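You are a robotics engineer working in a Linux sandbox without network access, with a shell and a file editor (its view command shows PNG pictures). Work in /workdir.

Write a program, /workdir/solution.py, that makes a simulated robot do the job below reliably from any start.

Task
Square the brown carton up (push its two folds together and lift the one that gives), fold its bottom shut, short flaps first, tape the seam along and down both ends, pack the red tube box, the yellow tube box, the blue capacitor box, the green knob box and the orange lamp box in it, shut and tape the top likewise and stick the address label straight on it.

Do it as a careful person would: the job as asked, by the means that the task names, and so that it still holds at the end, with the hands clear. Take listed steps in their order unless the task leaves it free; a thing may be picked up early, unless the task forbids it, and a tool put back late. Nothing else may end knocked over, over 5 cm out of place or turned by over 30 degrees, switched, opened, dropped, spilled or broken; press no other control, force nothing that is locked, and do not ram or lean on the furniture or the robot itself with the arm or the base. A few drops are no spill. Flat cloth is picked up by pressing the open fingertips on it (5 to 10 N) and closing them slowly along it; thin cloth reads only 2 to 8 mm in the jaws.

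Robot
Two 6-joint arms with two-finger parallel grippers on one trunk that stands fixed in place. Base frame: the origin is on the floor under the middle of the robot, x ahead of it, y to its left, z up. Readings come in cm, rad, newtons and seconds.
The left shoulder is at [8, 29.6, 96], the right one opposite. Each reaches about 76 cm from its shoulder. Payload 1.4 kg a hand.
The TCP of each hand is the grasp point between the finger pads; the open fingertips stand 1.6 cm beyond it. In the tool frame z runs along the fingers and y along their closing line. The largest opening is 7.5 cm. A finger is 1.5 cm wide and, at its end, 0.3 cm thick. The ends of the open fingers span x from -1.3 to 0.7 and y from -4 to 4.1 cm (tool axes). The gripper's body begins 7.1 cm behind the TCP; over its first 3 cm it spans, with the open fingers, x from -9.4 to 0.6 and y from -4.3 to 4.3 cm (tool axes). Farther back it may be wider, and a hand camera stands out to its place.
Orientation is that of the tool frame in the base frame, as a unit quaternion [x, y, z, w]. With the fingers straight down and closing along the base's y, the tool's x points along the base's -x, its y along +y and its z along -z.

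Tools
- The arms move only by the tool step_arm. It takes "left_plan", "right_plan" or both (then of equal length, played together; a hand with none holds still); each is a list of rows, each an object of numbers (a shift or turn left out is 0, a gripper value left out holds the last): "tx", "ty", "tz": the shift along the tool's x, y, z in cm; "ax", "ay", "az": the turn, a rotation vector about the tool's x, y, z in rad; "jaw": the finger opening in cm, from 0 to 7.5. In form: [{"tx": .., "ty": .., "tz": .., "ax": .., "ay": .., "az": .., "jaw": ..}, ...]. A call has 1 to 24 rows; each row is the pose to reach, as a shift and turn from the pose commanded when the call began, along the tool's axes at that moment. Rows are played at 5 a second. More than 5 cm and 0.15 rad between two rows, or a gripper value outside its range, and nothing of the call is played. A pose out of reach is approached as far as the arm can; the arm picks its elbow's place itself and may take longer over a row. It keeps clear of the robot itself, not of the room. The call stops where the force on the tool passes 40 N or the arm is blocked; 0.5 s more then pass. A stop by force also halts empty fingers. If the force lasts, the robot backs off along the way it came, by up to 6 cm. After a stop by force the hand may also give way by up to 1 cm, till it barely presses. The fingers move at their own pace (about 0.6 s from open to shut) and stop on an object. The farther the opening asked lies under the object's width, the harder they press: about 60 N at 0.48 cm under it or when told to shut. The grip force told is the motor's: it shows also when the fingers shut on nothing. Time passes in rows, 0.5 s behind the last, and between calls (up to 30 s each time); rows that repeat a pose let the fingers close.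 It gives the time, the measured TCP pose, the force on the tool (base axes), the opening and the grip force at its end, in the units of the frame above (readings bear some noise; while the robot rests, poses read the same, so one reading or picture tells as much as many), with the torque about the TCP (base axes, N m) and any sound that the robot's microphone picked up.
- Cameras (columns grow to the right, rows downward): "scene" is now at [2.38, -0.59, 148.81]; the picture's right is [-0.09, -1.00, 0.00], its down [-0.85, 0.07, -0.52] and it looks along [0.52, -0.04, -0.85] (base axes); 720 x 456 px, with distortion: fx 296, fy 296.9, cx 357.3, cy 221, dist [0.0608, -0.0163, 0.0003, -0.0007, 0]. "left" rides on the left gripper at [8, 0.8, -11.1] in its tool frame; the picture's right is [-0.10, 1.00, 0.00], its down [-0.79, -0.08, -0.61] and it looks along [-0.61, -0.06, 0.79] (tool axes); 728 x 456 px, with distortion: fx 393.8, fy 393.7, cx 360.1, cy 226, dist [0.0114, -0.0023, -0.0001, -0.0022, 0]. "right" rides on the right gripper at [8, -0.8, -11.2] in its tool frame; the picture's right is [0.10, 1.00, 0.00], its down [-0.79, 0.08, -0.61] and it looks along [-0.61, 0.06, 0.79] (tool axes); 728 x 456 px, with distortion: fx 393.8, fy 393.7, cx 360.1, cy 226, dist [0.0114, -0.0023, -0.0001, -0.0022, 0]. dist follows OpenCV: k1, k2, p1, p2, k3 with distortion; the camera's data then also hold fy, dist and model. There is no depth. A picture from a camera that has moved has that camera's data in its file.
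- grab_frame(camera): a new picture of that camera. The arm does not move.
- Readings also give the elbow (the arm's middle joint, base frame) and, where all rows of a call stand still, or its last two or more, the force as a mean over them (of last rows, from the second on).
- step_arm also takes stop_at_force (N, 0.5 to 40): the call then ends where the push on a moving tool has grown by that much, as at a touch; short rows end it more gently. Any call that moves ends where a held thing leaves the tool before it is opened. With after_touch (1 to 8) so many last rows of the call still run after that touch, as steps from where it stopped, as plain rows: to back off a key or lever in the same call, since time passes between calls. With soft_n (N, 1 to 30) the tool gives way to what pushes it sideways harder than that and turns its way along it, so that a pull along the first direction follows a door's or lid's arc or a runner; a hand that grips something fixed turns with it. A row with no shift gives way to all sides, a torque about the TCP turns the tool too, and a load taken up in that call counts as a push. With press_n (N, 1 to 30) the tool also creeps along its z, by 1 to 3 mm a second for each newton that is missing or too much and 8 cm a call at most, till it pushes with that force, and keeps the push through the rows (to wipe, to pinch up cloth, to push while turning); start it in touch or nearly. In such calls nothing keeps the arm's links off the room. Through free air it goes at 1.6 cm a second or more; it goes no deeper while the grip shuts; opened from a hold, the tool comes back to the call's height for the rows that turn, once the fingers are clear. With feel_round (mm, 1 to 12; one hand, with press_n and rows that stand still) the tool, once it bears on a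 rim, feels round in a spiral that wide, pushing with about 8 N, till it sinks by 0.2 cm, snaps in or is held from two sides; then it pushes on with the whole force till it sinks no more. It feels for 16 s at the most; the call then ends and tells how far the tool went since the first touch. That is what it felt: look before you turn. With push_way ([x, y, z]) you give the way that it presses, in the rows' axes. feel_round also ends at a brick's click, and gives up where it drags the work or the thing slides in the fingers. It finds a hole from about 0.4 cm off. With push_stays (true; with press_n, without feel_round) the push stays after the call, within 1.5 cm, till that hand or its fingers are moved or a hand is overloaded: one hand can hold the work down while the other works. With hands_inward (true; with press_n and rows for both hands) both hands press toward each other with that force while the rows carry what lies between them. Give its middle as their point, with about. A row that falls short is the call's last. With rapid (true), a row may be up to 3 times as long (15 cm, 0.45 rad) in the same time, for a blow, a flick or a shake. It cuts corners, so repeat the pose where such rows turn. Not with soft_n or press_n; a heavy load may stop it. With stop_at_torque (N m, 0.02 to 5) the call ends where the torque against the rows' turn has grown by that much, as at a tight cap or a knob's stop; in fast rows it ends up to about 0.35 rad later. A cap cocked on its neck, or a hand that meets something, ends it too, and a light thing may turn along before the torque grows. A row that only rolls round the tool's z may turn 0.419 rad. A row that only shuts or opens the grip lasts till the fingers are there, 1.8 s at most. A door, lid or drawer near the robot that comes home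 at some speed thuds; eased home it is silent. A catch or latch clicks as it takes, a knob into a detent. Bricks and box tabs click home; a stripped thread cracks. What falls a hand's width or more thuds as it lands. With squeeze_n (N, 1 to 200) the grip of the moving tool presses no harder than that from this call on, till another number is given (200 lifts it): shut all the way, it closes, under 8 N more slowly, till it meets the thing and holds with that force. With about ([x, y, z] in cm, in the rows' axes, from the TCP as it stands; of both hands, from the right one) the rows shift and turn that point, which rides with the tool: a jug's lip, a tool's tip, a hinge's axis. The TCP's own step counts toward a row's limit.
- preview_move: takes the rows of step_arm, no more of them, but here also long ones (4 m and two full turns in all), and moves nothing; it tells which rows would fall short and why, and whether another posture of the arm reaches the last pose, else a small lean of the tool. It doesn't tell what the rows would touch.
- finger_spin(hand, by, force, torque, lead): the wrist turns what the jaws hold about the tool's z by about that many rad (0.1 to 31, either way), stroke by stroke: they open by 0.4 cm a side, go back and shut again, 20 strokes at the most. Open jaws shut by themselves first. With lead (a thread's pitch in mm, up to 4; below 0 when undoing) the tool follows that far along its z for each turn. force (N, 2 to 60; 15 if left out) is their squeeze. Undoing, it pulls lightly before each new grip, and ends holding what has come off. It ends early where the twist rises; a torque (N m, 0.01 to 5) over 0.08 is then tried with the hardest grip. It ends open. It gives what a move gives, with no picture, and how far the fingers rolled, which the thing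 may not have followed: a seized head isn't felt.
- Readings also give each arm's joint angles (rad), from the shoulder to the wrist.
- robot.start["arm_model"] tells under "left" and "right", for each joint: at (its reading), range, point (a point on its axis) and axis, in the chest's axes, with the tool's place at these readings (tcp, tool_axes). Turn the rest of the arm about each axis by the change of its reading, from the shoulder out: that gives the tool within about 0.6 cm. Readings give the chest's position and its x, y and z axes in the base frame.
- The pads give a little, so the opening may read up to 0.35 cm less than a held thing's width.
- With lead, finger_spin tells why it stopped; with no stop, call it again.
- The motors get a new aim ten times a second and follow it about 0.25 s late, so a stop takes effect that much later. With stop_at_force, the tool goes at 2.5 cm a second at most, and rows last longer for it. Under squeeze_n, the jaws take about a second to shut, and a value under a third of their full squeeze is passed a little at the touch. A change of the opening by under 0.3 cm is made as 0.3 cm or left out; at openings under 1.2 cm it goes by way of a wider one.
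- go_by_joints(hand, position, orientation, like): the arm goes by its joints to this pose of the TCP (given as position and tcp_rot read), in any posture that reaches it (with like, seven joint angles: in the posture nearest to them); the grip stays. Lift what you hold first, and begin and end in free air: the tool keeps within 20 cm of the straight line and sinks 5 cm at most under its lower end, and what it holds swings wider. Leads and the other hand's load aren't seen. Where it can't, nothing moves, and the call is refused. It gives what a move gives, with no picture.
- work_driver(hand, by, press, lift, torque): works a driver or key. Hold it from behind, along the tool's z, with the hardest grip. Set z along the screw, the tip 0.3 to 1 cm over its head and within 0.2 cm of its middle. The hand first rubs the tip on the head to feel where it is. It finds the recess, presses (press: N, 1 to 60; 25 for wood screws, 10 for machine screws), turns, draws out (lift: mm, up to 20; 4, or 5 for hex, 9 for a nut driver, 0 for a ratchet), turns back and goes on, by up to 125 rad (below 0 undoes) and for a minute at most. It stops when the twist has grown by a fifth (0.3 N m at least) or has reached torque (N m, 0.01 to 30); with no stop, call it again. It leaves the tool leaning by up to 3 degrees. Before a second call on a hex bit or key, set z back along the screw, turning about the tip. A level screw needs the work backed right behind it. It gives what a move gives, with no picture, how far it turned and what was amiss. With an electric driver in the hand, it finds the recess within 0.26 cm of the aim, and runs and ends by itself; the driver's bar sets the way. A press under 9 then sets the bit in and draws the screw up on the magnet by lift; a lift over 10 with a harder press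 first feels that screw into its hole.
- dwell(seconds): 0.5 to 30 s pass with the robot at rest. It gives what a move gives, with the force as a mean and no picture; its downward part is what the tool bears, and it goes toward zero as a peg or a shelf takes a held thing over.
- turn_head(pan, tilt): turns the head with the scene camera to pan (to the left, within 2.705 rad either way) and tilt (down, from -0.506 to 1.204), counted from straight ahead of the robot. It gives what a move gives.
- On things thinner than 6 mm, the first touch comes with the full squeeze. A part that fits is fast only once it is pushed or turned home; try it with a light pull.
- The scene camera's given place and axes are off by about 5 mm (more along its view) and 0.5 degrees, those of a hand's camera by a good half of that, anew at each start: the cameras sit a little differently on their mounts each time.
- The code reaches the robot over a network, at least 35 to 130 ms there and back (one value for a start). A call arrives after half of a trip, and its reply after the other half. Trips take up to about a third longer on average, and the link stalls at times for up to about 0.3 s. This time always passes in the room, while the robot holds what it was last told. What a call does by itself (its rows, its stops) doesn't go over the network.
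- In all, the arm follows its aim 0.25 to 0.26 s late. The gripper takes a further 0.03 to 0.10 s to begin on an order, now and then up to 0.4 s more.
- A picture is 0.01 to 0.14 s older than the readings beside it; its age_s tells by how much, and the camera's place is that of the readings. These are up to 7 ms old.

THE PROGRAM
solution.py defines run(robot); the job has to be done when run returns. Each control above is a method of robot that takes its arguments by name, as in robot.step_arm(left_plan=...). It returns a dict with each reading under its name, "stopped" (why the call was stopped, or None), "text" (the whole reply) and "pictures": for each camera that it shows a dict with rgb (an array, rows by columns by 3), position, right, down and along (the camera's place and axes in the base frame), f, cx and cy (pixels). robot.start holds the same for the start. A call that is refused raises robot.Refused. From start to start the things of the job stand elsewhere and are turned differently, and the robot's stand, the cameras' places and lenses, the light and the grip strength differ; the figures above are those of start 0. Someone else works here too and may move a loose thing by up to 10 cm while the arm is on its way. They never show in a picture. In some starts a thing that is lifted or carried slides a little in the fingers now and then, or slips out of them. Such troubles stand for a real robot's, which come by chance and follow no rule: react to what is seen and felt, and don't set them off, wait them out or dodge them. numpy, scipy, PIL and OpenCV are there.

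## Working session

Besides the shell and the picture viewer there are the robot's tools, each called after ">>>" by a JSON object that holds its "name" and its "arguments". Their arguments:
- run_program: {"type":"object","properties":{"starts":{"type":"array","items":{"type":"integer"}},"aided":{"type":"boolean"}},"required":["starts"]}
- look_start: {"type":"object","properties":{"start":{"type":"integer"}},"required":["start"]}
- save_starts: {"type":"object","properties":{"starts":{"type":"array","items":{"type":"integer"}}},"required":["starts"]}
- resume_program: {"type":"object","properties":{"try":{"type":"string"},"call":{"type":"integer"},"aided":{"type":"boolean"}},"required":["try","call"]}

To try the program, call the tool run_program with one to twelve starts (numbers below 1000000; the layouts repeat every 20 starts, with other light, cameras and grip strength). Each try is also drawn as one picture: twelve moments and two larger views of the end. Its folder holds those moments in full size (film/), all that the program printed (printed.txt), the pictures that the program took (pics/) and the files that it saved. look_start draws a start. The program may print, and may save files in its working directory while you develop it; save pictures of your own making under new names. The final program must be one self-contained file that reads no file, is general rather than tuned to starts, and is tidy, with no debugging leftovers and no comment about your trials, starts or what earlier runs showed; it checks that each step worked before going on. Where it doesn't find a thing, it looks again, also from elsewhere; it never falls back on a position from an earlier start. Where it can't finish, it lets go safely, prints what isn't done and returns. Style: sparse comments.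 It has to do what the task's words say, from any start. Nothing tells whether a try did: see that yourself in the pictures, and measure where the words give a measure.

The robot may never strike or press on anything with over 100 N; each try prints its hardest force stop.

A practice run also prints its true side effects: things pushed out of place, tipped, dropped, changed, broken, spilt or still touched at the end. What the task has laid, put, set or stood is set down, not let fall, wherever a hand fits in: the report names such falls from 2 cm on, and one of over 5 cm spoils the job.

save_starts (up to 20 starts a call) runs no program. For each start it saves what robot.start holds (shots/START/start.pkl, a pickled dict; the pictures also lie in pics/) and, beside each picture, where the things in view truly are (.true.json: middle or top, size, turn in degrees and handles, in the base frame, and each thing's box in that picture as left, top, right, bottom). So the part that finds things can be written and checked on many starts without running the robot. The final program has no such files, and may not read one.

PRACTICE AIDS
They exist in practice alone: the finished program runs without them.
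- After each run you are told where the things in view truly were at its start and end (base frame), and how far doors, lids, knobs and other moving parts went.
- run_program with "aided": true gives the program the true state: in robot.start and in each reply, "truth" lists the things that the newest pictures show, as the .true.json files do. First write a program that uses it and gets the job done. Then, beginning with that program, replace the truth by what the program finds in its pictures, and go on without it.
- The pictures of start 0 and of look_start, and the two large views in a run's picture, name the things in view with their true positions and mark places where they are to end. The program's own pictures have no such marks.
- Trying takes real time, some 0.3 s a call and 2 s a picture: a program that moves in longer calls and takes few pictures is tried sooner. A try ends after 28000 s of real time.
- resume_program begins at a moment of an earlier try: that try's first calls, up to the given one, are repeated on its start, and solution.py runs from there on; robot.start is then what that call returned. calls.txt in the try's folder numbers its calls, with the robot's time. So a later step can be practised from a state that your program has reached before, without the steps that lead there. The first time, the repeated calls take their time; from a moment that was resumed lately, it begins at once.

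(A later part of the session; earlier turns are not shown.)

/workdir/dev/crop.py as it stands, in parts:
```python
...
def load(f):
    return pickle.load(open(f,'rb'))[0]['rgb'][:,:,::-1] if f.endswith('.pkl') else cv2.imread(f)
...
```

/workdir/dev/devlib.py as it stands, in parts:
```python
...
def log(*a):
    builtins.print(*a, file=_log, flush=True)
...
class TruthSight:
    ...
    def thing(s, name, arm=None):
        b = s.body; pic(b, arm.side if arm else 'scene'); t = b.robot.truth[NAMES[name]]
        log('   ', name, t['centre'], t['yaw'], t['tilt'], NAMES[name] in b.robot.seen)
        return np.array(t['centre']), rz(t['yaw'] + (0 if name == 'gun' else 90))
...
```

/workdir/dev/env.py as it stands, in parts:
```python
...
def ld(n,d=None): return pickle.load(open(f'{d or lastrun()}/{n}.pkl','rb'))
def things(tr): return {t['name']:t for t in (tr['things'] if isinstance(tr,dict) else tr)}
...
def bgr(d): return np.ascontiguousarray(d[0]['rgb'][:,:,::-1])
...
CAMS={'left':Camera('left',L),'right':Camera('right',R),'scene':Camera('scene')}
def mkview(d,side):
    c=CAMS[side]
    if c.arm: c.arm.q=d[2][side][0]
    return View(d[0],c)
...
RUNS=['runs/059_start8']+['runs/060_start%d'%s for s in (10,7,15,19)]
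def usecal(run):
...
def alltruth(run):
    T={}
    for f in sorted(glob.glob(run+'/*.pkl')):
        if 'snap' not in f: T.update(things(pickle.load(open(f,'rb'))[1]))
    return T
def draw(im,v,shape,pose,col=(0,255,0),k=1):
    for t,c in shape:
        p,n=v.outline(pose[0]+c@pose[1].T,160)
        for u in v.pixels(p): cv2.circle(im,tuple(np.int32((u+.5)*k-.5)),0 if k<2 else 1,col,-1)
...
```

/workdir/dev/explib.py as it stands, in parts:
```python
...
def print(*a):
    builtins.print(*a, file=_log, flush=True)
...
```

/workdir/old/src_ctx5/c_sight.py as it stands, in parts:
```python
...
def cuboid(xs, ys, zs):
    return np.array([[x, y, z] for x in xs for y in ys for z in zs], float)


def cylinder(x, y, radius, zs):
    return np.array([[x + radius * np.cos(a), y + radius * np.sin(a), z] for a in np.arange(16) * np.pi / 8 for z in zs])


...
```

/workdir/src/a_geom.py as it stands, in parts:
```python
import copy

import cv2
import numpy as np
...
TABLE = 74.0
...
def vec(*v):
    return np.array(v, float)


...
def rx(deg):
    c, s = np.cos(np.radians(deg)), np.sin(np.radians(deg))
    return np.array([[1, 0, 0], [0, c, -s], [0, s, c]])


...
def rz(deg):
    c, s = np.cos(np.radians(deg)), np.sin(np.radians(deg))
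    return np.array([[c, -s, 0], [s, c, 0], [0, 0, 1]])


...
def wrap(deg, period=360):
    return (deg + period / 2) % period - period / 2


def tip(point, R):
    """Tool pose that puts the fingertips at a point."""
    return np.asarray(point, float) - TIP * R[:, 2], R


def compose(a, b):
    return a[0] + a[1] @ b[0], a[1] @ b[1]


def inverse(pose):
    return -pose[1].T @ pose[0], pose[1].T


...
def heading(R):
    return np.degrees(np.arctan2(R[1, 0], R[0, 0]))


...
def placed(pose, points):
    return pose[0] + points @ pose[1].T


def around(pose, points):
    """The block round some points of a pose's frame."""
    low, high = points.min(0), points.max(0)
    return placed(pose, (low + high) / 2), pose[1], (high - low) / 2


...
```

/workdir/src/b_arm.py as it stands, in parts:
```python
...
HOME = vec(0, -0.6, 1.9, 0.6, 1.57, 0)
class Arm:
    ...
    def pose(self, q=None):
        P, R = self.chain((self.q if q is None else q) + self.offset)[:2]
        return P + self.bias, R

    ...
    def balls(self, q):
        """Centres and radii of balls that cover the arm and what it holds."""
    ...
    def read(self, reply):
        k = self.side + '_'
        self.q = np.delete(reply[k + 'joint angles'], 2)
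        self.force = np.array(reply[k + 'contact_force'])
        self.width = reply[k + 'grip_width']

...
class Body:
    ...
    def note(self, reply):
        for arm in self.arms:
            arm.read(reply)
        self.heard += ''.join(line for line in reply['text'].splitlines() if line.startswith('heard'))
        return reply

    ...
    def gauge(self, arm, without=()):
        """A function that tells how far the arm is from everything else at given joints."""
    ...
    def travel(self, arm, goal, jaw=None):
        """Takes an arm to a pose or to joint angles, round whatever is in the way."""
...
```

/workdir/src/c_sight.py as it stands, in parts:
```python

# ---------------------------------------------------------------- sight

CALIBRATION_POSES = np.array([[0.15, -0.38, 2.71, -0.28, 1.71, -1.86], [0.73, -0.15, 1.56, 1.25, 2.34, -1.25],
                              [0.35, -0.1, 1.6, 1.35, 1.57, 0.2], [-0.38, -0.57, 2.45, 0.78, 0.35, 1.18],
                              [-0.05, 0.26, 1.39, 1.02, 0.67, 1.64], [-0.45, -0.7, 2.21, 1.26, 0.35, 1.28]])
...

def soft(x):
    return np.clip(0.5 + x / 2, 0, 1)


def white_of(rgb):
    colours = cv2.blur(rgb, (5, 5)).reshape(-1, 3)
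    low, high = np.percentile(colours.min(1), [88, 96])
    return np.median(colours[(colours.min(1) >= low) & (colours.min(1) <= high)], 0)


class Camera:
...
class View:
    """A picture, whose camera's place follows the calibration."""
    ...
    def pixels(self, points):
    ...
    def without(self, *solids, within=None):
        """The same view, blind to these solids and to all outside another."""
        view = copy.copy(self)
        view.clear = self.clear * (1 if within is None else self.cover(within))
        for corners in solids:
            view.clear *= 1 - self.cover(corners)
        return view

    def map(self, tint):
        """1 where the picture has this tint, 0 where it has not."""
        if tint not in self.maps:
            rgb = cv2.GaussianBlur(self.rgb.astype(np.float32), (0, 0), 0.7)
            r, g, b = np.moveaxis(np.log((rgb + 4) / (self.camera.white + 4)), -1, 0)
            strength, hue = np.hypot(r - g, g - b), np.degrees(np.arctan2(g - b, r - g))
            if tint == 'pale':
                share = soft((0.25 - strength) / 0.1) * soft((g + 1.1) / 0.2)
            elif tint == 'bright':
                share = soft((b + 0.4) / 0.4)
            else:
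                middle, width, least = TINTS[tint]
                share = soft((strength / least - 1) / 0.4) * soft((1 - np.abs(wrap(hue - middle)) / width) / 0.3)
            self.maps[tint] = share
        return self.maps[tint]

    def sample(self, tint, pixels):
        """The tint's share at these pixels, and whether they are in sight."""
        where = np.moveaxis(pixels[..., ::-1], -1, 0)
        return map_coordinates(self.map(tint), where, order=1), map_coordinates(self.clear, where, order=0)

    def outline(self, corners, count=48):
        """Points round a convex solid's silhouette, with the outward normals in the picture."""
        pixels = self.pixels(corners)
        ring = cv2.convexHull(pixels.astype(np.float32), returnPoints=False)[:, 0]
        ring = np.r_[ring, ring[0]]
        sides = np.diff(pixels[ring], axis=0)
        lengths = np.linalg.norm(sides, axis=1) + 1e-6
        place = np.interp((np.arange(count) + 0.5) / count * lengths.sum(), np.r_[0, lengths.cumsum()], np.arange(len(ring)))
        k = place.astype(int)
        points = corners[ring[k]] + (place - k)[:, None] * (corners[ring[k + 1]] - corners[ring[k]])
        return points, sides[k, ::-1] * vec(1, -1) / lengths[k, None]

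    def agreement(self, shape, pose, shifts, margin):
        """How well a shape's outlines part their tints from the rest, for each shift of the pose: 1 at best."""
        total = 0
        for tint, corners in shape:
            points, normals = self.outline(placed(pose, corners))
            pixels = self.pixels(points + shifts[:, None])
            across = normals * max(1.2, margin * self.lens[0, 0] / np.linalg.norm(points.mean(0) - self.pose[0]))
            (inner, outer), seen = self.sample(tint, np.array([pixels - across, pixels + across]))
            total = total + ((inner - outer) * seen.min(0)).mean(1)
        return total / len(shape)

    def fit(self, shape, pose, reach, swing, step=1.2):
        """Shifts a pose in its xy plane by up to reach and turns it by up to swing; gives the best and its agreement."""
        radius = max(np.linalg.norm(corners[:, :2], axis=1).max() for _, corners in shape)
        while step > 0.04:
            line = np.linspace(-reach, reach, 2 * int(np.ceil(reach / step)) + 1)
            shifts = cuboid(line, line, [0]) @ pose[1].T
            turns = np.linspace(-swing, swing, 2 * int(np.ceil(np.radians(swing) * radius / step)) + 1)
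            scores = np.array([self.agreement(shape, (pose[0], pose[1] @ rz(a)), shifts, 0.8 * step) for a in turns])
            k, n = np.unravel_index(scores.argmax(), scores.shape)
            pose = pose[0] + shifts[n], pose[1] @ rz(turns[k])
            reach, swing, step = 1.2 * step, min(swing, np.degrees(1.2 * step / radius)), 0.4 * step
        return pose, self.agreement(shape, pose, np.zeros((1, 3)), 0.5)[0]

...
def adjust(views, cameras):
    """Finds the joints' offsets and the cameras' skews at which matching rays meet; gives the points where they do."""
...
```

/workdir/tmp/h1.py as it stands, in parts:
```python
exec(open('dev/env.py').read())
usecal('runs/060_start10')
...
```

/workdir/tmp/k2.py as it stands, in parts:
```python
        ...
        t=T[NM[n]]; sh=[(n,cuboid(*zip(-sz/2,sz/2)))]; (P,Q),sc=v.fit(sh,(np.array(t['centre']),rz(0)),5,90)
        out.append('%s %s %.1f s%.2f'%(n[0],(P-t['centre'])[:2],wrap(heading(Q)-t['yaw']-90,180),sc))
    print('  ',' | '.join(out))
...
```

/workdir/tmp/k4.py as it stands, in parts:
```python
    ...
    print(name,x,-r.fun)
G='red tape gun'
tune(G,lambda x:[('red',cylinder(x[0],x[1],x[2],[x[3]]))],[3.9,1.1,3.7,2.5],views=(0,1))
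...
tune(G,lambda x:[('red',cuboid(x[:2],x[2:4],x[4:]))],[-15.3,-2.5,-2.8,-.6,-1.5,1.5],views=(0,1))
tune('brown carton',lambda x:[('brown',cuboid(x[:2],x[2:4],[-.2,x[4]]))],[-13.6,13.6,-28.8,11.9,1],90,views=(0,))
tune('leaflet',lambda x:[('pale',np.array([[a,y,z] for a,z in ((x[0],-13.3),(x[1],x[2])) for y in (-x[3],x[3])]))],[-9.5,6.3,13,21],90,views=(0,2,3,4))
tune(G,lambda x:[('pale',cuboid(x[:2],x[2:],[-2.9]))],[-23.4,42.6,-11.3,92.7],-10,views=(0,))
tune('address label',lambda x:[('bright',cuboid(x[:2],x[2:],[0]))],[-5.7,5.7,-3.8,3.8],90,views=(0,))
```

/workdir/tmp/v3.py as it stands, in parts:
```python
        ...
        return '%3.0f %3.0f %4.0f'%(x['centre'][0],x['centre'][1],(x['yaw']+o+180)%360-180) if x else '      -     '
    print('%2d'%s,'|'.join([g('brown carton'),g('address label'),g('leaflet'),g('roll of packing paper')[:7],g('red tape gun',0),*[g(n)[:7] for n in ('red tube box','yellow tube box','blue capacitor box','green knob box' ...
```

View /workdir/tmp/m.png

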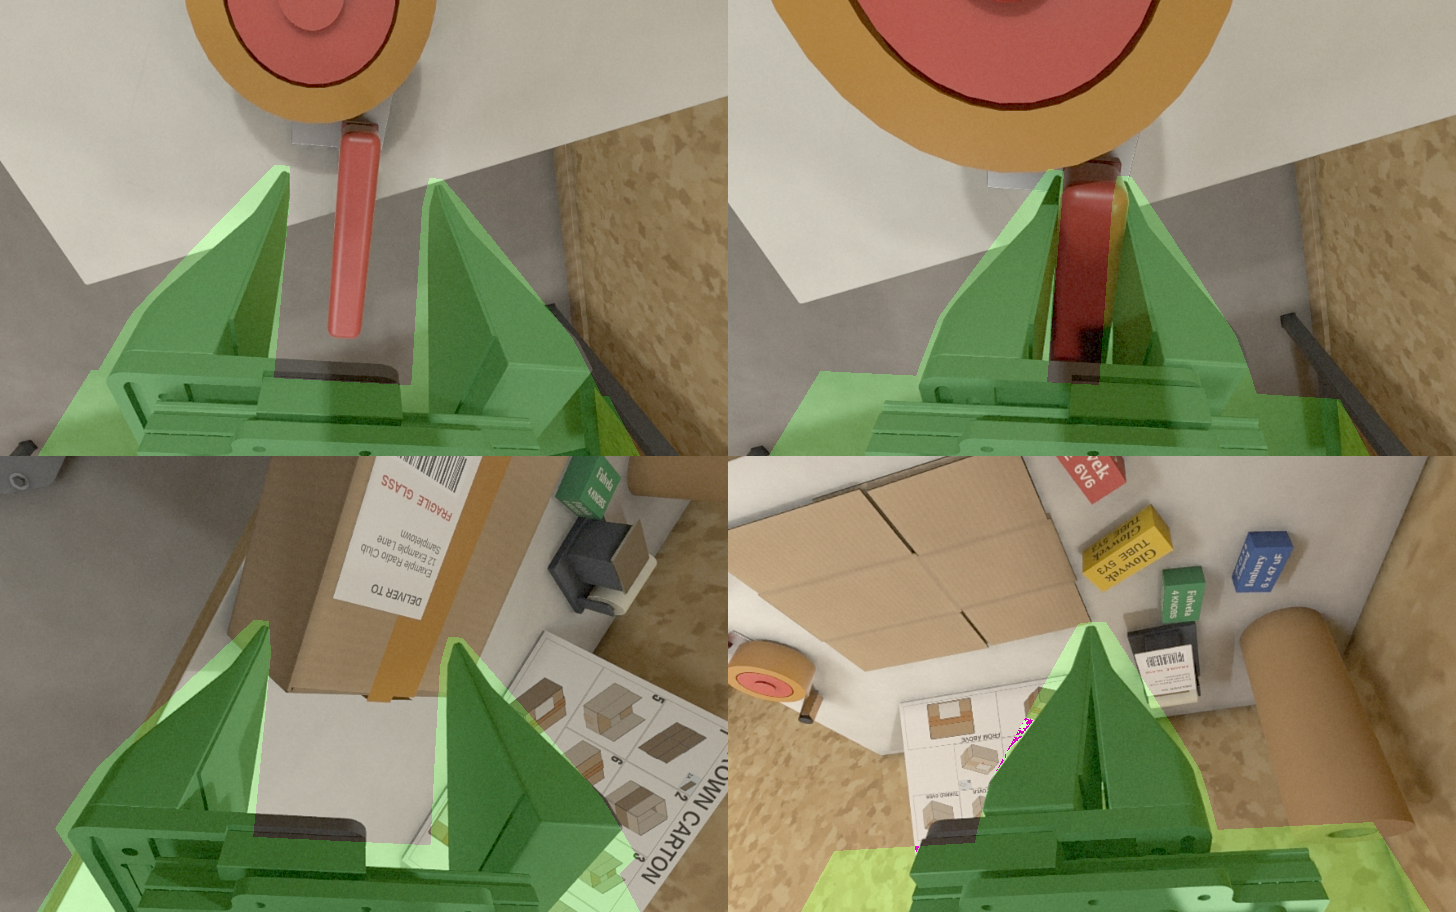

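```bash
cd /workdir; python3 - <<'E'
s=open('src/c_sight.py').read()
a=s.index('def soft')
s=s[:a].rstrip('\n')+'''
PLATFORM, RAIL = cuboid([-10, 17.3], [-43.5, 43.5], [88]), cuboid([-9.4, 0.6], [-5.3, 5.3], [-6, -10])
JAW = np.vstack([cuboid([-0.9, 0.5], [0, 0.5], [1.75]), cuboid([-8.7, 0.6], [0, 2.4], [-5.5, -7])])
TOP = [('pale', cuboid([-33.2, 33.2], [-52.3, 52.3], [0]))]
CARD = [('pale', np.array([[x, y, z] for x, z in ((0, 0), (15.4, 26.6)) for y in (-21.2, 21.2)]))]
PAPER = [('brown', cylinder(0, 0, 6.2, [0, 30]))]
LABEL = [('bright', cuboid([-5.7, 5.7], [-3.8, 3.8], [0]))]
GUN = [('red', cylinder(0, 0, 3.6, [2.8])), ('tape', cylinder(0, 0, 5.15, [-2, 2.8])),
       ('red', cuboid([-18.55, -6.2], [-3.85, -1.95], [-1.35, 1.35]))]
GUN_LEVEL, LABEL_LEVEL = TABLE + 2.9, TABLE + 7.5


'''+s[a:]
s+='''

class Sight:
    def __init__(self, body):
        self.body = body
        self.cameras = {None: Camera('scene'), **{arm: Camera(arm.side, arm) for arm in body.arms}}

    def shoot(self, arm=None):
        """A new view from a hand, or from the head, blind to the robot's own parts."""
        body, camera = self.body, self.cameras[arm]
        view = View(body.note(body.robot.grab_frame(camera=camera.name))['pictures'][camera.name], camera)
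        if arm:
            fingers = [(JAW + Y * arm.width / 2) * vec(1, s, 1) for s in (-1, 1)]
            return view.without(PLATFORM, *(placed(arm.pose(), part) for part in (RAIL, *fingers)))
        for other in body.arms:
            for centre, radius in zip(*other.balls(other.q)):
                distance = (centre - view.pose[0]) @ view.pose[1][:, 2]
                if distance > 5:
                    cv2.circle(view.clear, view.pixels(centre).astype(int).tolist(), int(1.2 * radius * view.lens[0, 0] / distance), 0, -1)
        return view.without(PLATFORM)

    def calibrate(self):
        """Looks at the table from many sides to learn how the joints and cameras really stand."""
        body = self.body
        body.note(body.robot.turn_head(pan=0, tilt=0.98))
        for arm in body.arms:
            body.travel(arm, HOME, jaw=0)
        views = [self.shoot()]
        for arm in body.arms:
            for q in CALIBRATION_POSES:
                body.travel(arm, q)
                views.append(self.shoot(arm))
            body.travel(arm, HOME)
        for camera in self.cameras.values():
            camera.white = np.median([white_of(view.rgb) for view in views if view.camera is camera], 0)
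        adjust(views, self.cameras.values())
        return views
'''
open('src/c_sight.py','w').write(s)
E
cat > tmp/s1.py <<'E'
exec(open('dev/env.py').read())
import time
ims=[]
for run in RUNS:
    usecal(run); T=alltruth(run); t0=time.time()
    v=mkview(ld('s0',run),'scene').without(PLATFORM); im=bgr(ld('s0',run))
    def rep(n,r,tn=None,o=90):
        t=T.get(tn); print('  %-7s'%n,r[0][0][:2],'%.1f s%.2f'%(heading(r[0][1]),r[1]),t and (t['centre'],t['yaw']+o),'%.1fs'%(time.time()-t0)); return r[0]
    print(run)
    table=rep('table',v.fit(TOP,(vec(55,0,TABLE),rz(0)),25,12,2)); draw(im,v,TOP,table)
    mid=lambda z:(vec(*table[0][:2],z),rz(0))
    card=rep('card',v.fit(CARD,mid(TABLE),30,40,1.5),'leaflet'); draw(im,v,CARD,card)
    u=v.without(placed(card,CARD[0][1]),within=placed(table,cuboid([-34,34],[-54,54],[0,3])))
    hub,_=u.fit(GUN[:2],mid(GUN_LEVEL),52,0); gun=rep('gun',u.fit(GUN,hub,1.2,180),'red tape gun',0); draw(im,v,GUN,gun)
    label=rep('label',u.fit(LABEL,mid(LABEL_LEVEL),52,90,1.5),'address label'); draw(im,v,LABEL,label)
    FLAT=[('brown',cuboid([-13.3,13.3],[-20.15,20.15],[0,1.1]))]
    flat=rep('flat',u.fit(FLAT,mid(TABLE),36,90,2),'brown carton'); draw(im,v,FLAT,flat)
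    u=u.without(placed(flat,FLAT[0][1]),*[placed(gun,c) for _,c in GUN])
    paper=rep('paper',u.fit(PAPER,mid(TABLE),52,0),'roll of packing paper'); draw(im,v,PAPER,paper)
    u=u.without(placed(paper,PAPER[0][1]))
    for n,sz in {'red': vec(10, 4, 4), 'yellow': vec(10, 4, 4), 'blue': vec(7, 4.5, 3), 'green': vec(7, 5, 3.2), 'orange': vec(6.5, 3.5, 3)}.items():
        sh=[(n,cuboid(*zip(-sz/2,sz/2)))]; b=rep(n,u.fit(sh,mid(TABLE+sz[2]/2),52,90,1.4),[k for k in T if k.startswith(n) and 'box' in k][0]); draw(im,v,sh,b)
    ims.append(im[40:420,100:720])
cv2.imwrite('tmp/m.png',np.vstack([np.hstack(ims[:3]),np.hstack(ims[3:]+[ims[0]*0])]))
E
python3 tmp/s1.py
```

```text
runs/059_start8
  table   [74.07 -8.2 ] -1.1 s0.26 None 0.1s
  card    [ 54.13 -23.39] 3.1 s0.50 ([64.1, -22.7, 87.3], 3.0) 0.4s
  gun     [ 36.33 -46.56] -101.9 s0.28 ([33.4, -48.3, 76.9], 10.0) 0.6s
  label   [52.42 18.17] -7.8 s0.82 ([52.5, 18.1, 81.5], -8.0) 1.1s
  flat    [89.74 16.25] 0.5 s0.30 ([27.7, -4.7, 74.2], -6.0) 1.4s
  paper   [53.88 33.72] 0.0 s0.38 ([54.0, 33.8, 89.0], 0.0) 1.5s
  red     [ 45.47 -46.41] -82.9 s0.01 ([19.4, 22.0, 76.0], -74.0) 2.0s
  yellow  [40.01 16.24] -58.3 s0.52 ([40.4, 16.0, 76.0], -60.0) 2.5s
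  blue    [47.35 -2.08] -87.5 s0.92 ([47.4, -2.1, 75.5], 91.0) 2.9s
  green   [40.05 27.26] -28.3 s0.49 ([40.2, 27.1, 75.6], -29.0) 3.4s
  orange  [106.85   5.11] -10.8 s0.06 ([22.1, -46.2, 75.5], -86.0) 3.8s
runs/060_start10
  table   [63.21 -2.34] 0.3 s0.71 None 0.1s
  card    [ 74.71 -10.98] 0.3 s0.54 None 0.3s
  gun     [ 57.02 -41.41] 10.5 s0.90 ([53.4, -43.3, 76.9], 10.0) 0.6s
  label   [68.51 21.17] 0.0 s0.91 ([68.5, 20.8, 81.5], 0.0) 1.1s
  flat    [49.21 -8.96] 0.8 s0.89 ([49.0, -0.7, 74.2], 0.0) 1.4s
  paper   [73.93 39.09] 0.0 s0.34 ([74.0, 38.8, 89.0], 0.0) 1.4s
  red     [36.53 17.22] 19.8 s0.98 ([36.5, 17.1, 76.0], 19.0) 1.9s
  yellow  [49.87 18.97] -65.7 s0.88 ([49.8, 18.7, 76.0], -66.0) 2.4s
  blue    [56.69 34.51] -13.7 s0.98 ([56.7, 34.2, 75.5], 165.0) 2.8s
  green   [59.54 24.74] -8.9 s0.95 ([59.4, 24.4, 75.6], -10.0) 3.2s
  orange  [ 38.89 -36.78] -76.9 s0.83 ([38.5, -36.7, 75.5], -80.0) 3.6s
runs/060_start7
  table   [57.99 -7.69] 0.2 s0.67 None 0.1s
  card    [ 68.29 -16.29] -5.9 s0.66 ([78.1, -17.5, 87.3], -6.0) 0.4s
  gun     [ 51.71 -46.33] 10.5 s0.89 ([48.4, -48.3, 76.9], 10.0) 0.6s
  label   [62.06 16.59] -5.0 s0.87 ([62.3, 16.4, 81.5], -5.0) 1.1s
  flat    [48.19 -6.56] 86.0 s0.73 ([39.8, -6.1, 74.2], 86.0) 1.4s
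  paper   [68.63 33.72] 0.0 s0.31 ([69.0, 33.8, 89.0], 0.0) 1.5s
  red     [52.09 20.46] 5.5 s0.97 ([52.2, 20.2, 76.0], 5.0) 2.0s
  yellow  [39.41 21.22] -51.4 s0.86 ([39.6, 21.1, 76.0], -52.0) 2.5s
  blue    [51.04 12.96] 4.6 s0.94 ([51.1, 12.8, 75.5], 3.0) 2.9s
  green   [36.05 35.88] -14.2 s0.91 ([36.3, 35.8, 75.6], 166.0) 3.2s
  orange  [ 40.2  -27.75] 64.7 s0.80 ([40.0, -27.8, 75.5], 246.0) 3.6s
runs/060_start15
  table   [80.53 -7.44] 0.7 s0.26 None 0.1s
  card    [ 59.16 -24.29] 1.3 s0.52 ([69.2, -24.1, 87.3], 1.0) 0.3s
  gun     [ 41.34 -46.44] 44.8 s0.17 ([38.4, -48.3, 76.9], 10.0) 0.5s
  label   [53.1  13.62] 14.3 s0.88 ([53.4, 13.5, 81.5], 14.0) 1.0s
  flat    [94.4  17.04] -0.1 s0.36 ([31.9, -5.7, 74.2], -6.0) 1.3s
  paper   [58.6  33.82] 0.0 s0.38 ([59.0, 33.8, 89.0], 0.0) 1.4s
  red     [ 58.88 -50.33] 37.4 s0.00 ([28.7, 11.5, 76.0], 176.0) 1.9s
  yellow  [57.24 43.24] -38.3 s0.01 ([24.4, 23.5, 76.0], -17.0) 2.4s
  blue    [51.04 -6.93] 66.1 s0.91 ([51.3, -7.0, 75.5], 247.0) 2.8s
  green   [41.29 19.23] -18.1 s0.12 ([41.8, 19.9, 75.6], -36.0) 3.2s
  orange  [115.91  -5.53] -86.9 s0.09 ([26.5, -46.9, 75.5], -76.0) 3.5s
runs/060_start19
  table   [62.72  2.35] 0.1 s0.70 None 0.1s
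  card    [69.06 -2.  ] 9.3 s0.52 None 0.3s
  gun     [ 56.41 -36.53] 10.1 s0.93 ([53.4, -38.3, 76.9], 10.0) 0.5s
  label   [67.87 29.7 ] 1.5 s0.91 ([68.3, 29.6, 81.5], 1.0) 1.0s
  flat    [48.69 -7.44] -15.2 s0.88 ([51.4, 0.6, 74.2], -16.0) 1.4s
  paper   [73.36 43.83] 0.0 s0.28 ([74.0, 43.8, 89.0], 0.0) 1.4s
  red     [40.23 24.15] -11.9 s0.92 ([40.7, 24.1, 76.0], -12.0) 1.9s
  yellow  [42.25 33.89] 47.9 s0.94 ([42.7, 33.8, 76.0], 228.0) 2.4s
  blue    [54.08 23.66] -86.9 s0.97 ([54.5, 23.5, 75.5], 92.0) 2.8s
  green   [55.63 37.43] 58.7 s0.97 ([56.0, 37.4, 75.6], 60.0) 3.3s
  orange  [ 39.17 -36.28] -79.9 s0.87 ([39.3, -36.2, 75.5], -84.0) 3.7s
```

View /workdir/tmp/m.png

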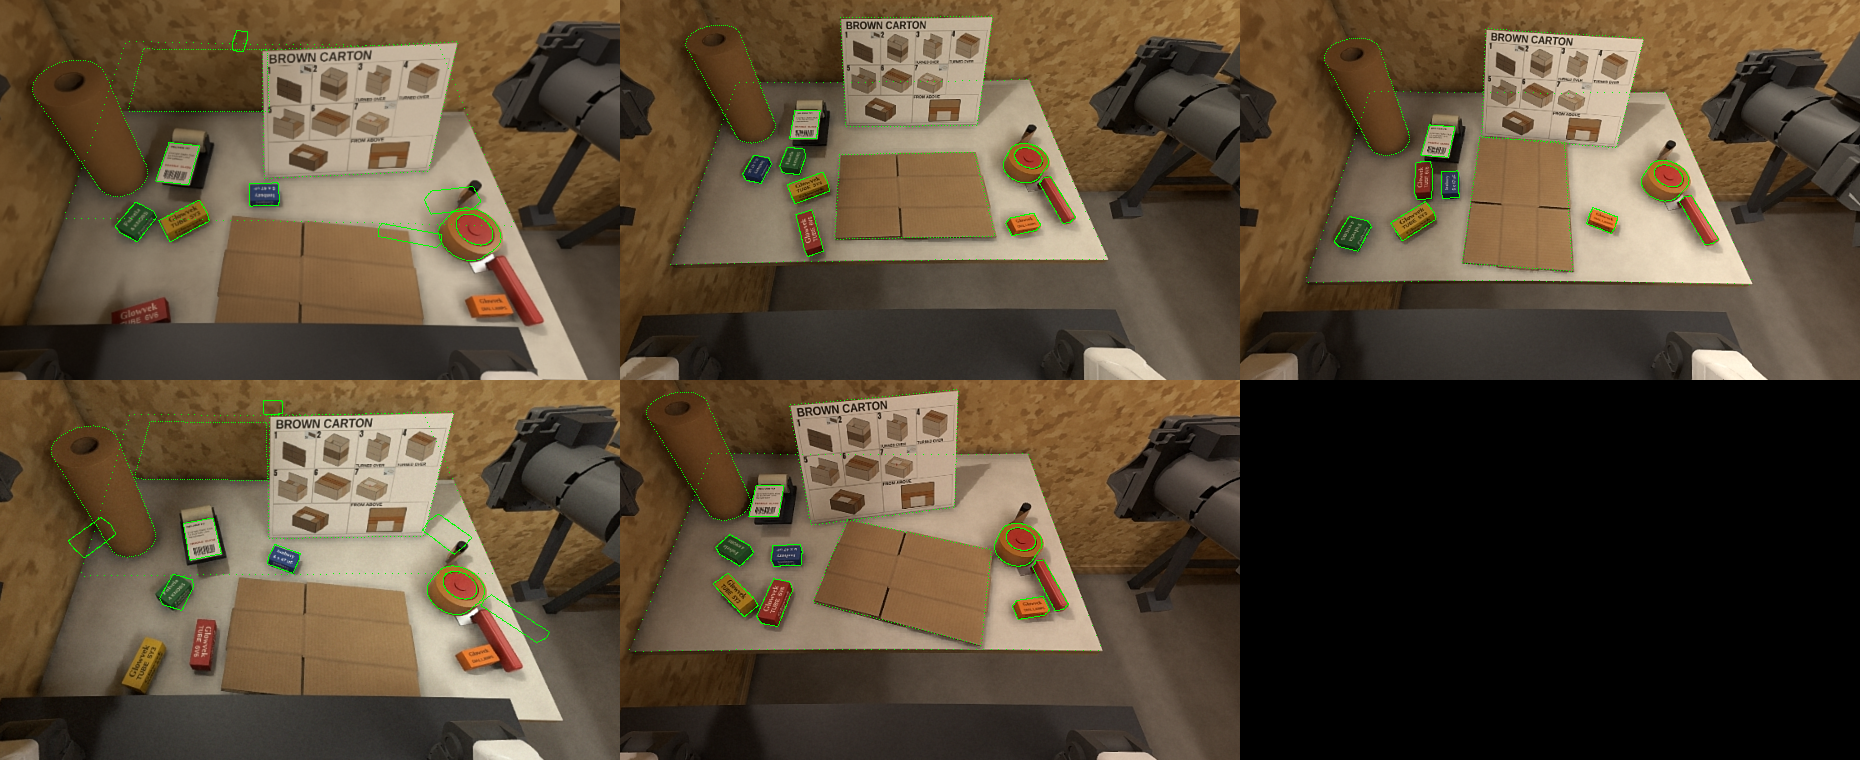

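```bash
cd /workdir; cat > tmp/s2.py <<'E'
exec(open('dev/env.py').read())
ims=[]
for run in (RUNS[0],RUNS[3],RUNS[1]):
    usecal(run); v=mkview(ld('s0',run),'scene'); print(CAMS['scene'].white)
    rgb = cv2.GaussianBlur(v.rgb.astype(np.float32), (0, 0), 0.7)
    r, g, b = np.moveaxis(np.log((rgb + 4) / (v.camera.white + 4)), -1, 0)
    ims.append(np.hstack([v.map('pale'),v.map('brown'),np.clip(np.hypot(r-g,g-b),0,1)])*255)
cv2.imwrite('tmp/m.png',cv2.resize(np.vstack(ims),None,fx=.8,fy=.8))
E
python3 tmp/s2.py
```

```text
[178. 163. 142.]
[189. 177. 157.]
[161. 146. 124.][ WARN:0@0.382] global loadsave.cpp:1063 imwrite_ Unsupported depth image for selected encoder is fallbacked to CV_8U.
```

View /workdir/tmp/m.png

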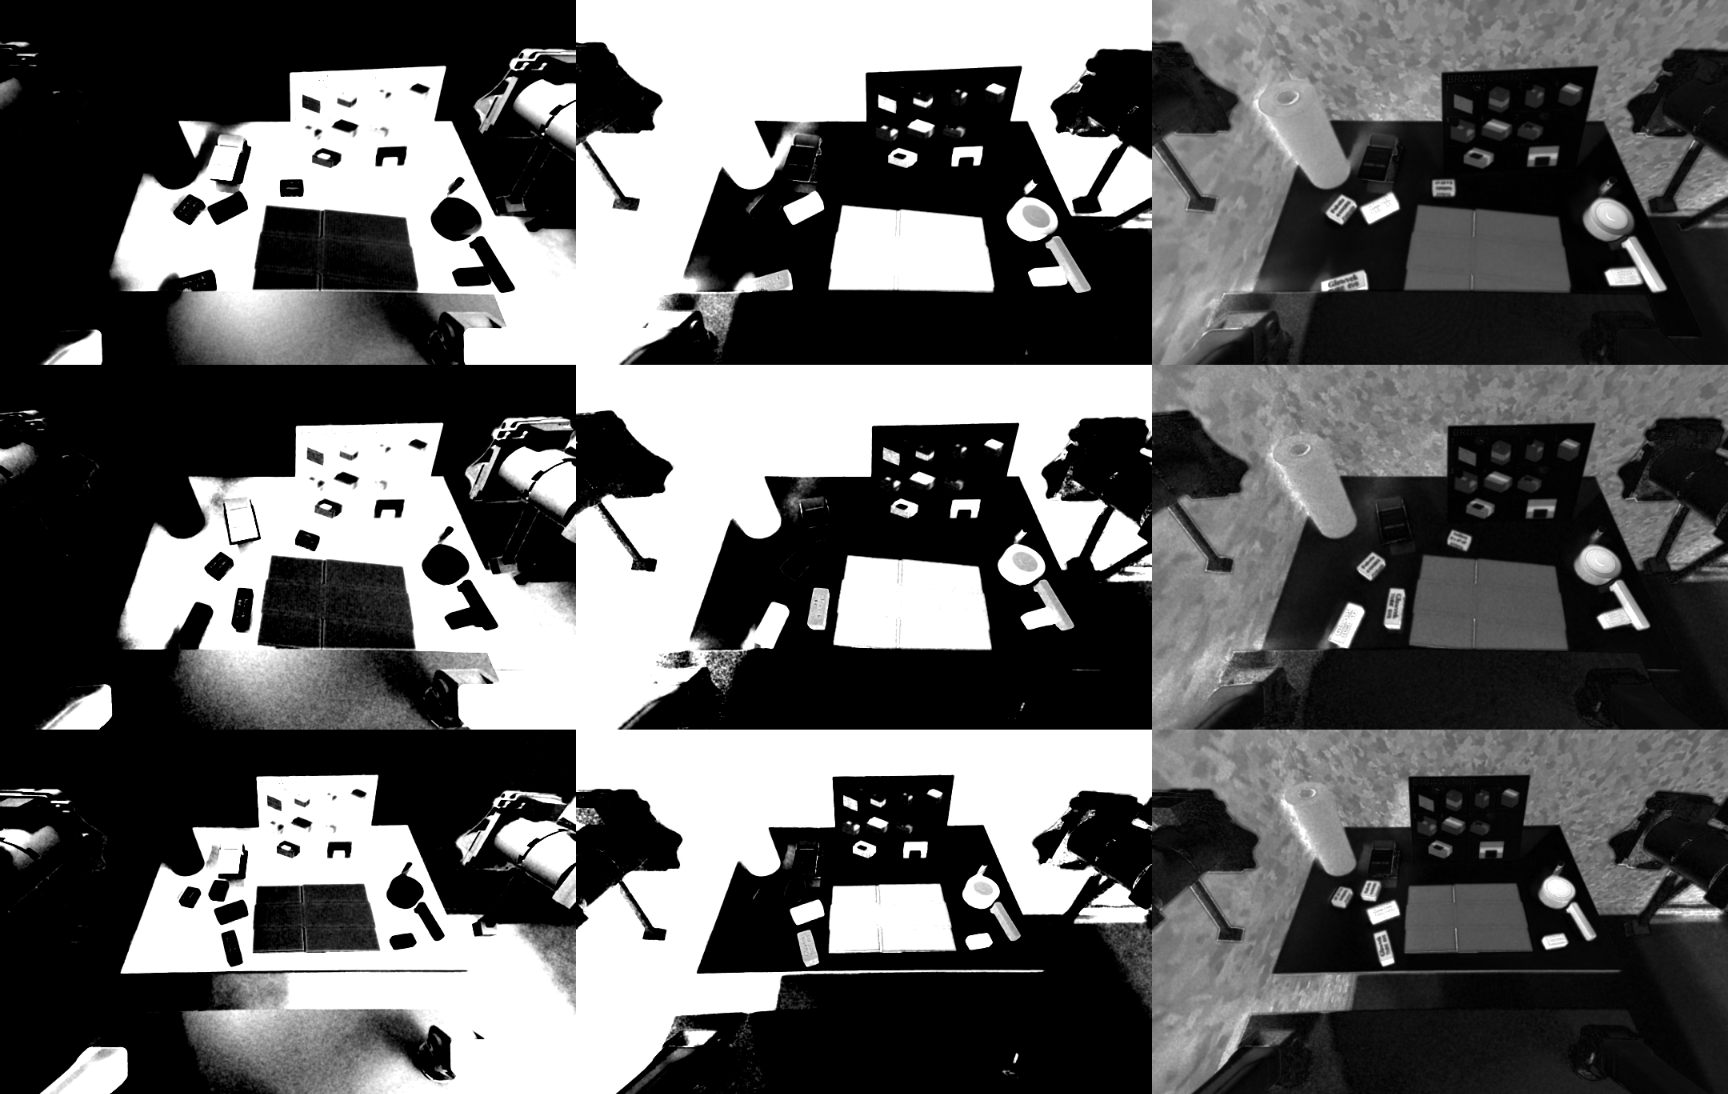

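```bash
cd /workdir; python3 - <<'E'
s=open('src/a_geom.py').read()
s=s.replace("import copy\n","import copy\nfrom dataclasses import dataclass, replace\n")
open('src/a_geom.py','w').write(s)
s=open('src/c_sight.py').read()
a=s.index('# ------'); b=s.index('def soft')
s=s[:a]+'''# ---------------------------------------------------------------- things

LONG, SHORT, FLAP = 12.2, 8.6, 8.5
MIDDLE = {'flat': 74.5, 'lying': 82.7, 'inverted': 87.6, 'upright': 79.4}
FOLDS = 11.8, -28.8
BOXES = {'red': vec(10, 4, 4), 'yellow': vec(10, 4, 4), 'blue': vec(7, 4.5, 3), 'green': vec(7, 5, 3.2), 'orange': vec(6.5, 3.5, 3)}
TABLE_HALF = vec(33.2, 52.3)


@dataclass(frozen=True)
class Carton:
    """x runs across and y along the seam; flaps counts those that stand up."""
    stance: str
    x: float
    y: float
    yaw: float
    flaps: int = 0

    @property
    def base(self):
        return vec(self.x, self.y, TABLE), rz(self.yaw)

    @property
    def middle(self):
        return vec(self.x, self.y, MIDDLE[self.stance])

    @property
    def frame(self):
        """At the height of the upper hinges."""
        return self.middle + 5.05 * Z, rz(self.yaw)

    @property
    def shape(self):
        top = self.frame[0][2] - TABLE
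        if self.stance == 'flat':
            parts = [cuboid([-13.3, 13.3], FOLDS, [0, 1.1])]
        elif self.stance == 'lying':
            parts = [cuboid([-13.5, 13.5], [-LONG, LONG], [0, 2 * SHORT])]
        else:
            parts = [cuboid([-SHORT, SHORT], [-LONG, LONG], [0, top + FLAP * (self.flaps == 4)])]
            parts += [cuboid([x], [-LONG, LONG], [top - 1, top + FLAP]) for x in (-SHORT, SHORT) if self.flaps == 2]
        return [('brown', part) for part in parts]

    @property
    def block(self):
        return around(self.base, np.vstack([part for _, part in self.shape]))

    def at(self, point, R):
        return compose(self.frame, tip(point, R))

    def push(self, point, R, force):
        return self.at(point, R), rz(self.yaw) @ force

    def toward(self, other, share):
        x, y, yaw = vec(self.x, self.y, self.yaw) * (1 - share) + vec(other.x, other.y, other.yaw) * share
        return replace(self, x=x, y=y, yaw=yaw)

    def near(self, other, cm, degrees):
        return np.hypot(self.x - other.x, self.y - other.y) < cm and abs(self.yaw - other.yaw) < degrees


# Tinted convex parts, height of the origin, widest turn, and the least agreement that counts as seen.
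THINGS = {
    'card': ([('pale', np.array([[x, y, z] for x, z in ((0, 0), (15.4, 26.6)) for y in (-21.2, 21.2)]))], 0, 40, 0.3),
    'table': ([('pale', cuboid(*zip(-TABLE_HALF, TABLE_HALF), [0]))], 0, 8, 0.2),
    'gun': ([('tape', cylinder(0, 0, 5.15, [-2, 2.8])), ('red', cylinder(0, 0, 3.6, [2.8])),
             ('red', cuboid([-18.55, -6.2], [-3.85, -1.95], [-1.35, 1.35]))], 2.9, 180, 0.4),
    'label': ([('bright', cuboid([-5.7, 5.7], [-3.8, 3.8], [0]))], 7.5, 90, 0.45),
    'carton': (Carton('flat', 0, 0, 0).shape, 0, 180, 0.4),
    'paper': ([('brown', cylinder(0, 0, 6.2, [0, 30]))], 0, 0, 0.15),
    **{name: ([(name, cuboid(*zip(-size / 2, size / 2)))], size[2] / 2, 90, 0.45) for name, size in BOXES.items()}}


# ---------------------------------------------------------------- sight

CALIBRATION_POSES = np.array([[0.15, -0.38, 2.71, -0.28, 1.71, -1.86], [0.73, -0.15, 1.56, 1.25, 2.34, -1.25],
                              [0.35, -0.1, 1.6, 1.35, 1.57, 0.2], [-0.38, -0.57, 2.45, 0.78, 0.35, 1.18],
                              [-0.05, 0.26, 1.39, 1.02, 0.67, 1.64], [-0.45, -0.7, 2.21, 1.26, 0.35, 1.28]])
HANGING = vec(0.2, 0.2, 1.65, 1.29, 1.57, 0.2)
TINTS = {'red': (8, 25, 0.45), 'orange': (54, 12, 0.6), 'yellow': (80, 12, 0.65), 'green': (144, 35, 0.35),
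         'blue': (243, 45, 0.28), 'brown': (55, 60, 0.22), 'tape': (55, 60, 0.53)}
PLATFORM, RAIL = cuboid([-10, 17.3], [-43.5, 43.5], [88]), cuboid([-9.4, 0.6], [-5.3, 5.3], [-6, -10])
JAW = np.vstack([cuboid([-0.9, 0.5], [0, 0.5], [1.75]), cuboid([-8.7, 0.6], [0, 2.4], [-5.5, -7])])


'''+s[b:]
s=s.replace('''                share = soft((b + 0.4) / 0.4)
''','''                share = soft((b + 0.4) / 0.4)
            elif tint == 'lit':
                share = soft(g / 2)
''')
a=s.index('    def outline(self'); b=s.index('    def fit(self')
s=s[:a]+'''    def outline(self, corners, count=48):
        """Points round a convex solid's silhouette, their outward normals in the picture, and its polygon."""
        pixels = self.pixels(corners).astype(np.float32)
        ring = cv2.convexHull(pixels, returnPoints=False)[:, 0]
        ring = np.r_[ring, ring[0]]
        sides, spans = np.diff(pixels[ring], axis=0), np.diff(corners[ring], axis=0)
        way = np.r_[0, np.linalg.norm(spans, axis=1).cumsum()]
        place = np.interp((np.arange(count) + 0.5) / count * way[-1], way, np.arange(len(ring)))
        k = place.astype(int)
        normals = sides[k, ::-1] * vec(1, -1) / (np.linalg.norm(sides[k], axis=1, keepdims=True) + 1e-6)
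        return corners[ring[k]] + (place - k)[:, None] * spans[k], normals, pixels[ring]

    def agreement(self, shape, pose, shifts=np.zeros((1, 3)), margin=0.5):
        """How well a shape's outlines part their tints from the rest, for each shift of the pose: 1 at best."""
        outlines, contrasts = [(tint, *self.outline(placed(pose, corners))) for tint, corners in shape], []
        for tint, points, normals, own in outlines:
            across = normals * max(1.2, margin * self.lens[0, 0] / np.linalg.norm(points.mean(0) - self.pose[0]))
            free = np.ones(len(points), bool)
            for polygon in (polygon for same, _, _, polygon in outlines if same == tint and polygon is not own):
                free &= [cv2.pointPolygonTest(polygon, pixel, False) < 0 for pixel in (self.pixels(points) + across).tolist()]
            pixels = self.pixels(points[free] + shifts[:, None])
            (inner, outer), seen = self.sample(tint, np.array([pixels - across[free], pixels + across[free]]))
            contrasts.append((inner - outer) * seen.min(0))
        return np.hstack(contrasts).mean(1)

'''+s[b:]
s=s.replace("self.agreement(shape, pose, np.zeros((1, 3)), 0.5)[0]","self.agreement(shape, pose)[0]")
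a=s.index('class Sight:')
s=s[:a]+'''class Sight:
    def __init__(self, body):
        self.body = body
        self.cameras = {None: Camera('scene'), **{arm: Camera(arm.side, arm) for arm in body.arms}}
        self.poses, self.shapes = {}, {name: thing[0] for name, thing in THINGS.items()}

    def shoot(self, arm=None):
        """A new view from a hand, or from the head, blind to the robot's own parts."""
        body, camera = self.body, self.cameras[arm]
        view = View(body.note(body.robot.grab_frame(camera=camera.name))['pictures'][camera.name], camera)
        if arm:
            fingers = [(JAW + Y * arm.width / 2) * vec(1, s, 1) for s in (-1, 1)]
            return view.without(PLATFORM, *(placed(arm.pose(), part) for part in (RAIL, *fingers)))
        for other in body.arms:
            for centre, radius in zip(*other.balls(other.q)):
                depth = (centre - view.pose[0]) @ view.pose[1][:, 2]
                if depth > 5:
                    cv2.circle(view.clear, view.pixels(centre).astype(int).tolist(), int(1.2 * radius * view.lens[0, 0] / depth), 0, -1)
        return view.without(PLATFORM)

    def sweep(self):
        """Views from the head, then from the hands on all sides."""
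        body = self.body
        yield self.shoot()
        for arm in body.arms:
            for q in CALIBRATION_POSES:
                if body.gauge(arm)(q) > 0:
                    body.travel(arm, q, jaw=0)
                    yield self.shoot(arm)
            body.travel(arm, HOME)

    def calibrate(self):
        """Learns how the joints and cameras really stand; gives the views taken for it."""
        views = list(self.sweep())
        for camera in self.cameras.values():
            camera.white = np.median([white_of(view.rgb) for view in views if view.camera is camera], 0)
        adjust(views, self.cameras.values())
        return views

    def measure(self, name, view, reach=None):
        """A thing's pose and its agreement: within reach of where it was, or else anywhere on the table."""
        shape, level, swing, _ = THINGS[name]
        table = self.poses.get('table')
        view = view.without(*(placed(pose, corners) for other, pose in self.poses.items()
                              if other not in (name, 'table', *BOXES) for _, corners in self.shapes[other]),
                            within=table and placed(table, cuboid(*zip(-TABLE_HALF - 3, TABLE_HALF + 3), [0, 9])))
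        if reach:
            pose, step = self.poses[name], 1.2
        else:
            pose, reach, step = (vec(*(table[0][:2] if table else (60, 0)), TABLE + level), rz(0)), 50, 1.4 if name in BOXES else 2
        if name == 'gun':
            pose, reach, step = view.fit(shape[:2], pose, reach, 0)[0], 1.2, 1.2
        return view.fit(shape, pose, reach, swing, step)

    def spot(self, name, views, reach=None):
        """Notes a thing's pose from the first view that shows it well, or else from the best; tells whether one did."""
        best = THINGS[name][3], None
        for view in views:
            pose, score = self.measure(name, view, reach)
            best = max(best, (score, pose), key=lambda found: found[0])
            if score > 1.3 * THINGS[name][3]:
                break
        if best[1]:
            self.poses[name] = best[1]
        return bool(best[1])

    def flat_carton(self, views):
        """Tells the carton's ends apart by the slots between its flaps."""
        poses = [self.poses['carton'], compose(self.poses['carton'], (sum(FOLDS) * Y, rz(180)))]
        lines = cuboid(np.r_[-12:-6, 7:13], np.arange(-6, -4, 0.2), [1.1]).reshape(12, -1, 3)
        light, seen = views[0].sample('lit', views[0].pixels(np.array([placed(pose, lines) for pose in poses])))
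        P, R = poses[((light * seen).sum(1) / (seen.sum(1) + 1e-6)).min(1).argmin()]
        return Carton('flat', P[0], P[1], heading(R))

    def carton(self, view, guess, reach=6, swing=25):
        (P, R), score = view.fit(guess.shape, guess.base, reach, swing)
        return replace(guess, x=P[0], y=P[1], yaw=guess.yaw + wrap(heading(R) - guess.yaw)), score

    def gun_grip(self, arm, grip):
        """The grip as it is now; the gun can only shift and turn between the pads."""
        shape = [(tint, corners @ rx(90)) for tint, corners in self.shapes['gun'][1:]]
        pose, score = self.shoot(arm).fit(shape, compose(compose(arm.pose(), inverse(grip)), (0 * Z, rx(90))), 2, 12, 0.4)
        return compose(inverse(compose(pose, (0 * Z, rx(-90)))), arm.pose()), score
'''
open('src/c_sight.py','w').write(s)

s=open('dev/env.py').read()
s=s.replace("p,n=v.outline(","p,n,_=v.outline(")
s+='''
class FakeBody:
    arms=(L,R); left=L; right=R
    def __init__(s): s.robot=s
    def note(s,r): return r
    def grab_frame(s,camera): return {'pictures':{camera:s.pic}}
SIGHT=Sight(FakeBody()); SIGHT.cameras={None:CAMS['scene'],L:CAMS['left'],R:CAMS['right']}
def shot(d,side):
    SIGHT.body.pic=d[0]
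    for A in (L,R): A.q=d[2][A.side][0]; A.width=d[2][A.side][2]
    return SIGHT.shoot({'scene':None,'left':L,'right':R}[side])
'''
open('dev/env.py','w').write(s)
E
cat > tmp/s3.py <<'E'
exec(open('dev/env.py').read())
import time,json
LAY={}; ims=[]
for s in range(20):
    st=pickle.load(open(f'shots/{s}/start.pkl','rb')); T={}
    for f in glob.glob(f'shots/{s}/pics/*.true.json'): T.update(things(json.load(open(f))))
    arms={a:(np.delete(st[a+'_joint angles'],2),0,7.5) for a in ('left','right')}
    d=(st['pictures']['scene'],None,arms); CAMS['scene'].white=white_of(d[0]['rgb']); v=shot(d,'scene'); SIGHT.poses={}; out=[]; im=bgr(d); t0=time.time()
    for n in THINGS:
        pose,sc=SIGHT.measure(n,v)
        if sc>THINGS[n][3]*.6: SIGHT.poses[n]=pose; draw(im,v,THINGS[n][0],pose)
        out.append('%s %.0f %.0f %.0f (%.0f)'%(n[:2],*pose[0][:2],heading(pose[1]),sc*100) if n not in BOXES else '%.0f'%(sc*100))
    c=SIGHT.flat_carton([v]); print(s,' '.join(out),'psi %.0f'%c.yaw)
    LAY[s]=(SIGHT.poses,T); ims.append(cv2.resize(im,(400,253),interpolation=cv2.INTER_AREA))
print(time.time()-t0)
pickle.dump(LAY,open('tmp/lay0.pkl','wb'))
cv2.imwrite('tmp/m.png',np.vstack([np.hstack(ims[i:i+5]) for i in range(0,20,5)]))
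E
python3 tmp/s3.py
```

```text
0 ca 75 -19 -1 (52) ta 63 -3 0 (59) gu 57 -41 10 (89) la 66 23 -22 (77) ca 47 -2 25 (85) pa 43 19 0 (11) 14 72 74 0 61 psi 25
1 ca 58 -13 -3 (42) ta 24 -7 -0 (11) gu 27 9 54 (14) la 18 50 -45 (34) ca 38 -24 170 (77) pa 26 14 0 (12) 14 24 0 0 53 psi -10
2 ca 73 -25 4 (50) ta 63 -24 1 (33) gu 46 12 -5 (11) la 30 8 -90 (40) ca 48 -24 -171 (59) pa 42 14 0 (11) 15 21 17 5 71 psi -171
3 ca 74 -8 2 (50) ta 63 2 -0 (46) gu 57 -37 9 (90) la 65 25 -18 (93) ca 41 -13 -179 (76) pa 102 41 0 (12) 57 69 61 0 69 psi 1
4 ca 66 -13 -0 (50) ta 53 -2 0 (30) gu 47 -41 10 (88) la 65 18 31 (80) ca 45 -16 -170 (86) pa 27 24 0 (21) 8 6 68 0 72 psi 10
5 ca 70 -14 -2 (46) ta 58 -7 0 (34) gu 46 13 -9 (14) la 53 8 -13 (26) ca 43 -5 -11 (66) pa 45 16 0 (13) 1 66 76 0 53 psi -11
6 ca 70 -9 -3 (44) ta 58 1 -0 (37) gu 32 17 -180 (17) la 27 9 75 (37) ca 42 -17 165 (62) pa 38 -39 0 (5) 80 28 0 56 81 psi -15
7 ca 68 -16 -7 (57) ta 58 -7 -0 (41) gu 36 -47 147 (11) la 62 17 -5 (87) ca 40 -6 86 (59) pa 42 22 0 (15) 29 10 93 38 40 psi 86Traceback (most recent call last):
  File "/workdir/tmp/s3.py", line 13, in <module>
    c=SIGHT.flat_carton([v]); print(s,' '.join(out),'psi %.0f'%c.yaw)
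  File "<string>", line 344, in flat_carton
KeyError: 'carton'
```

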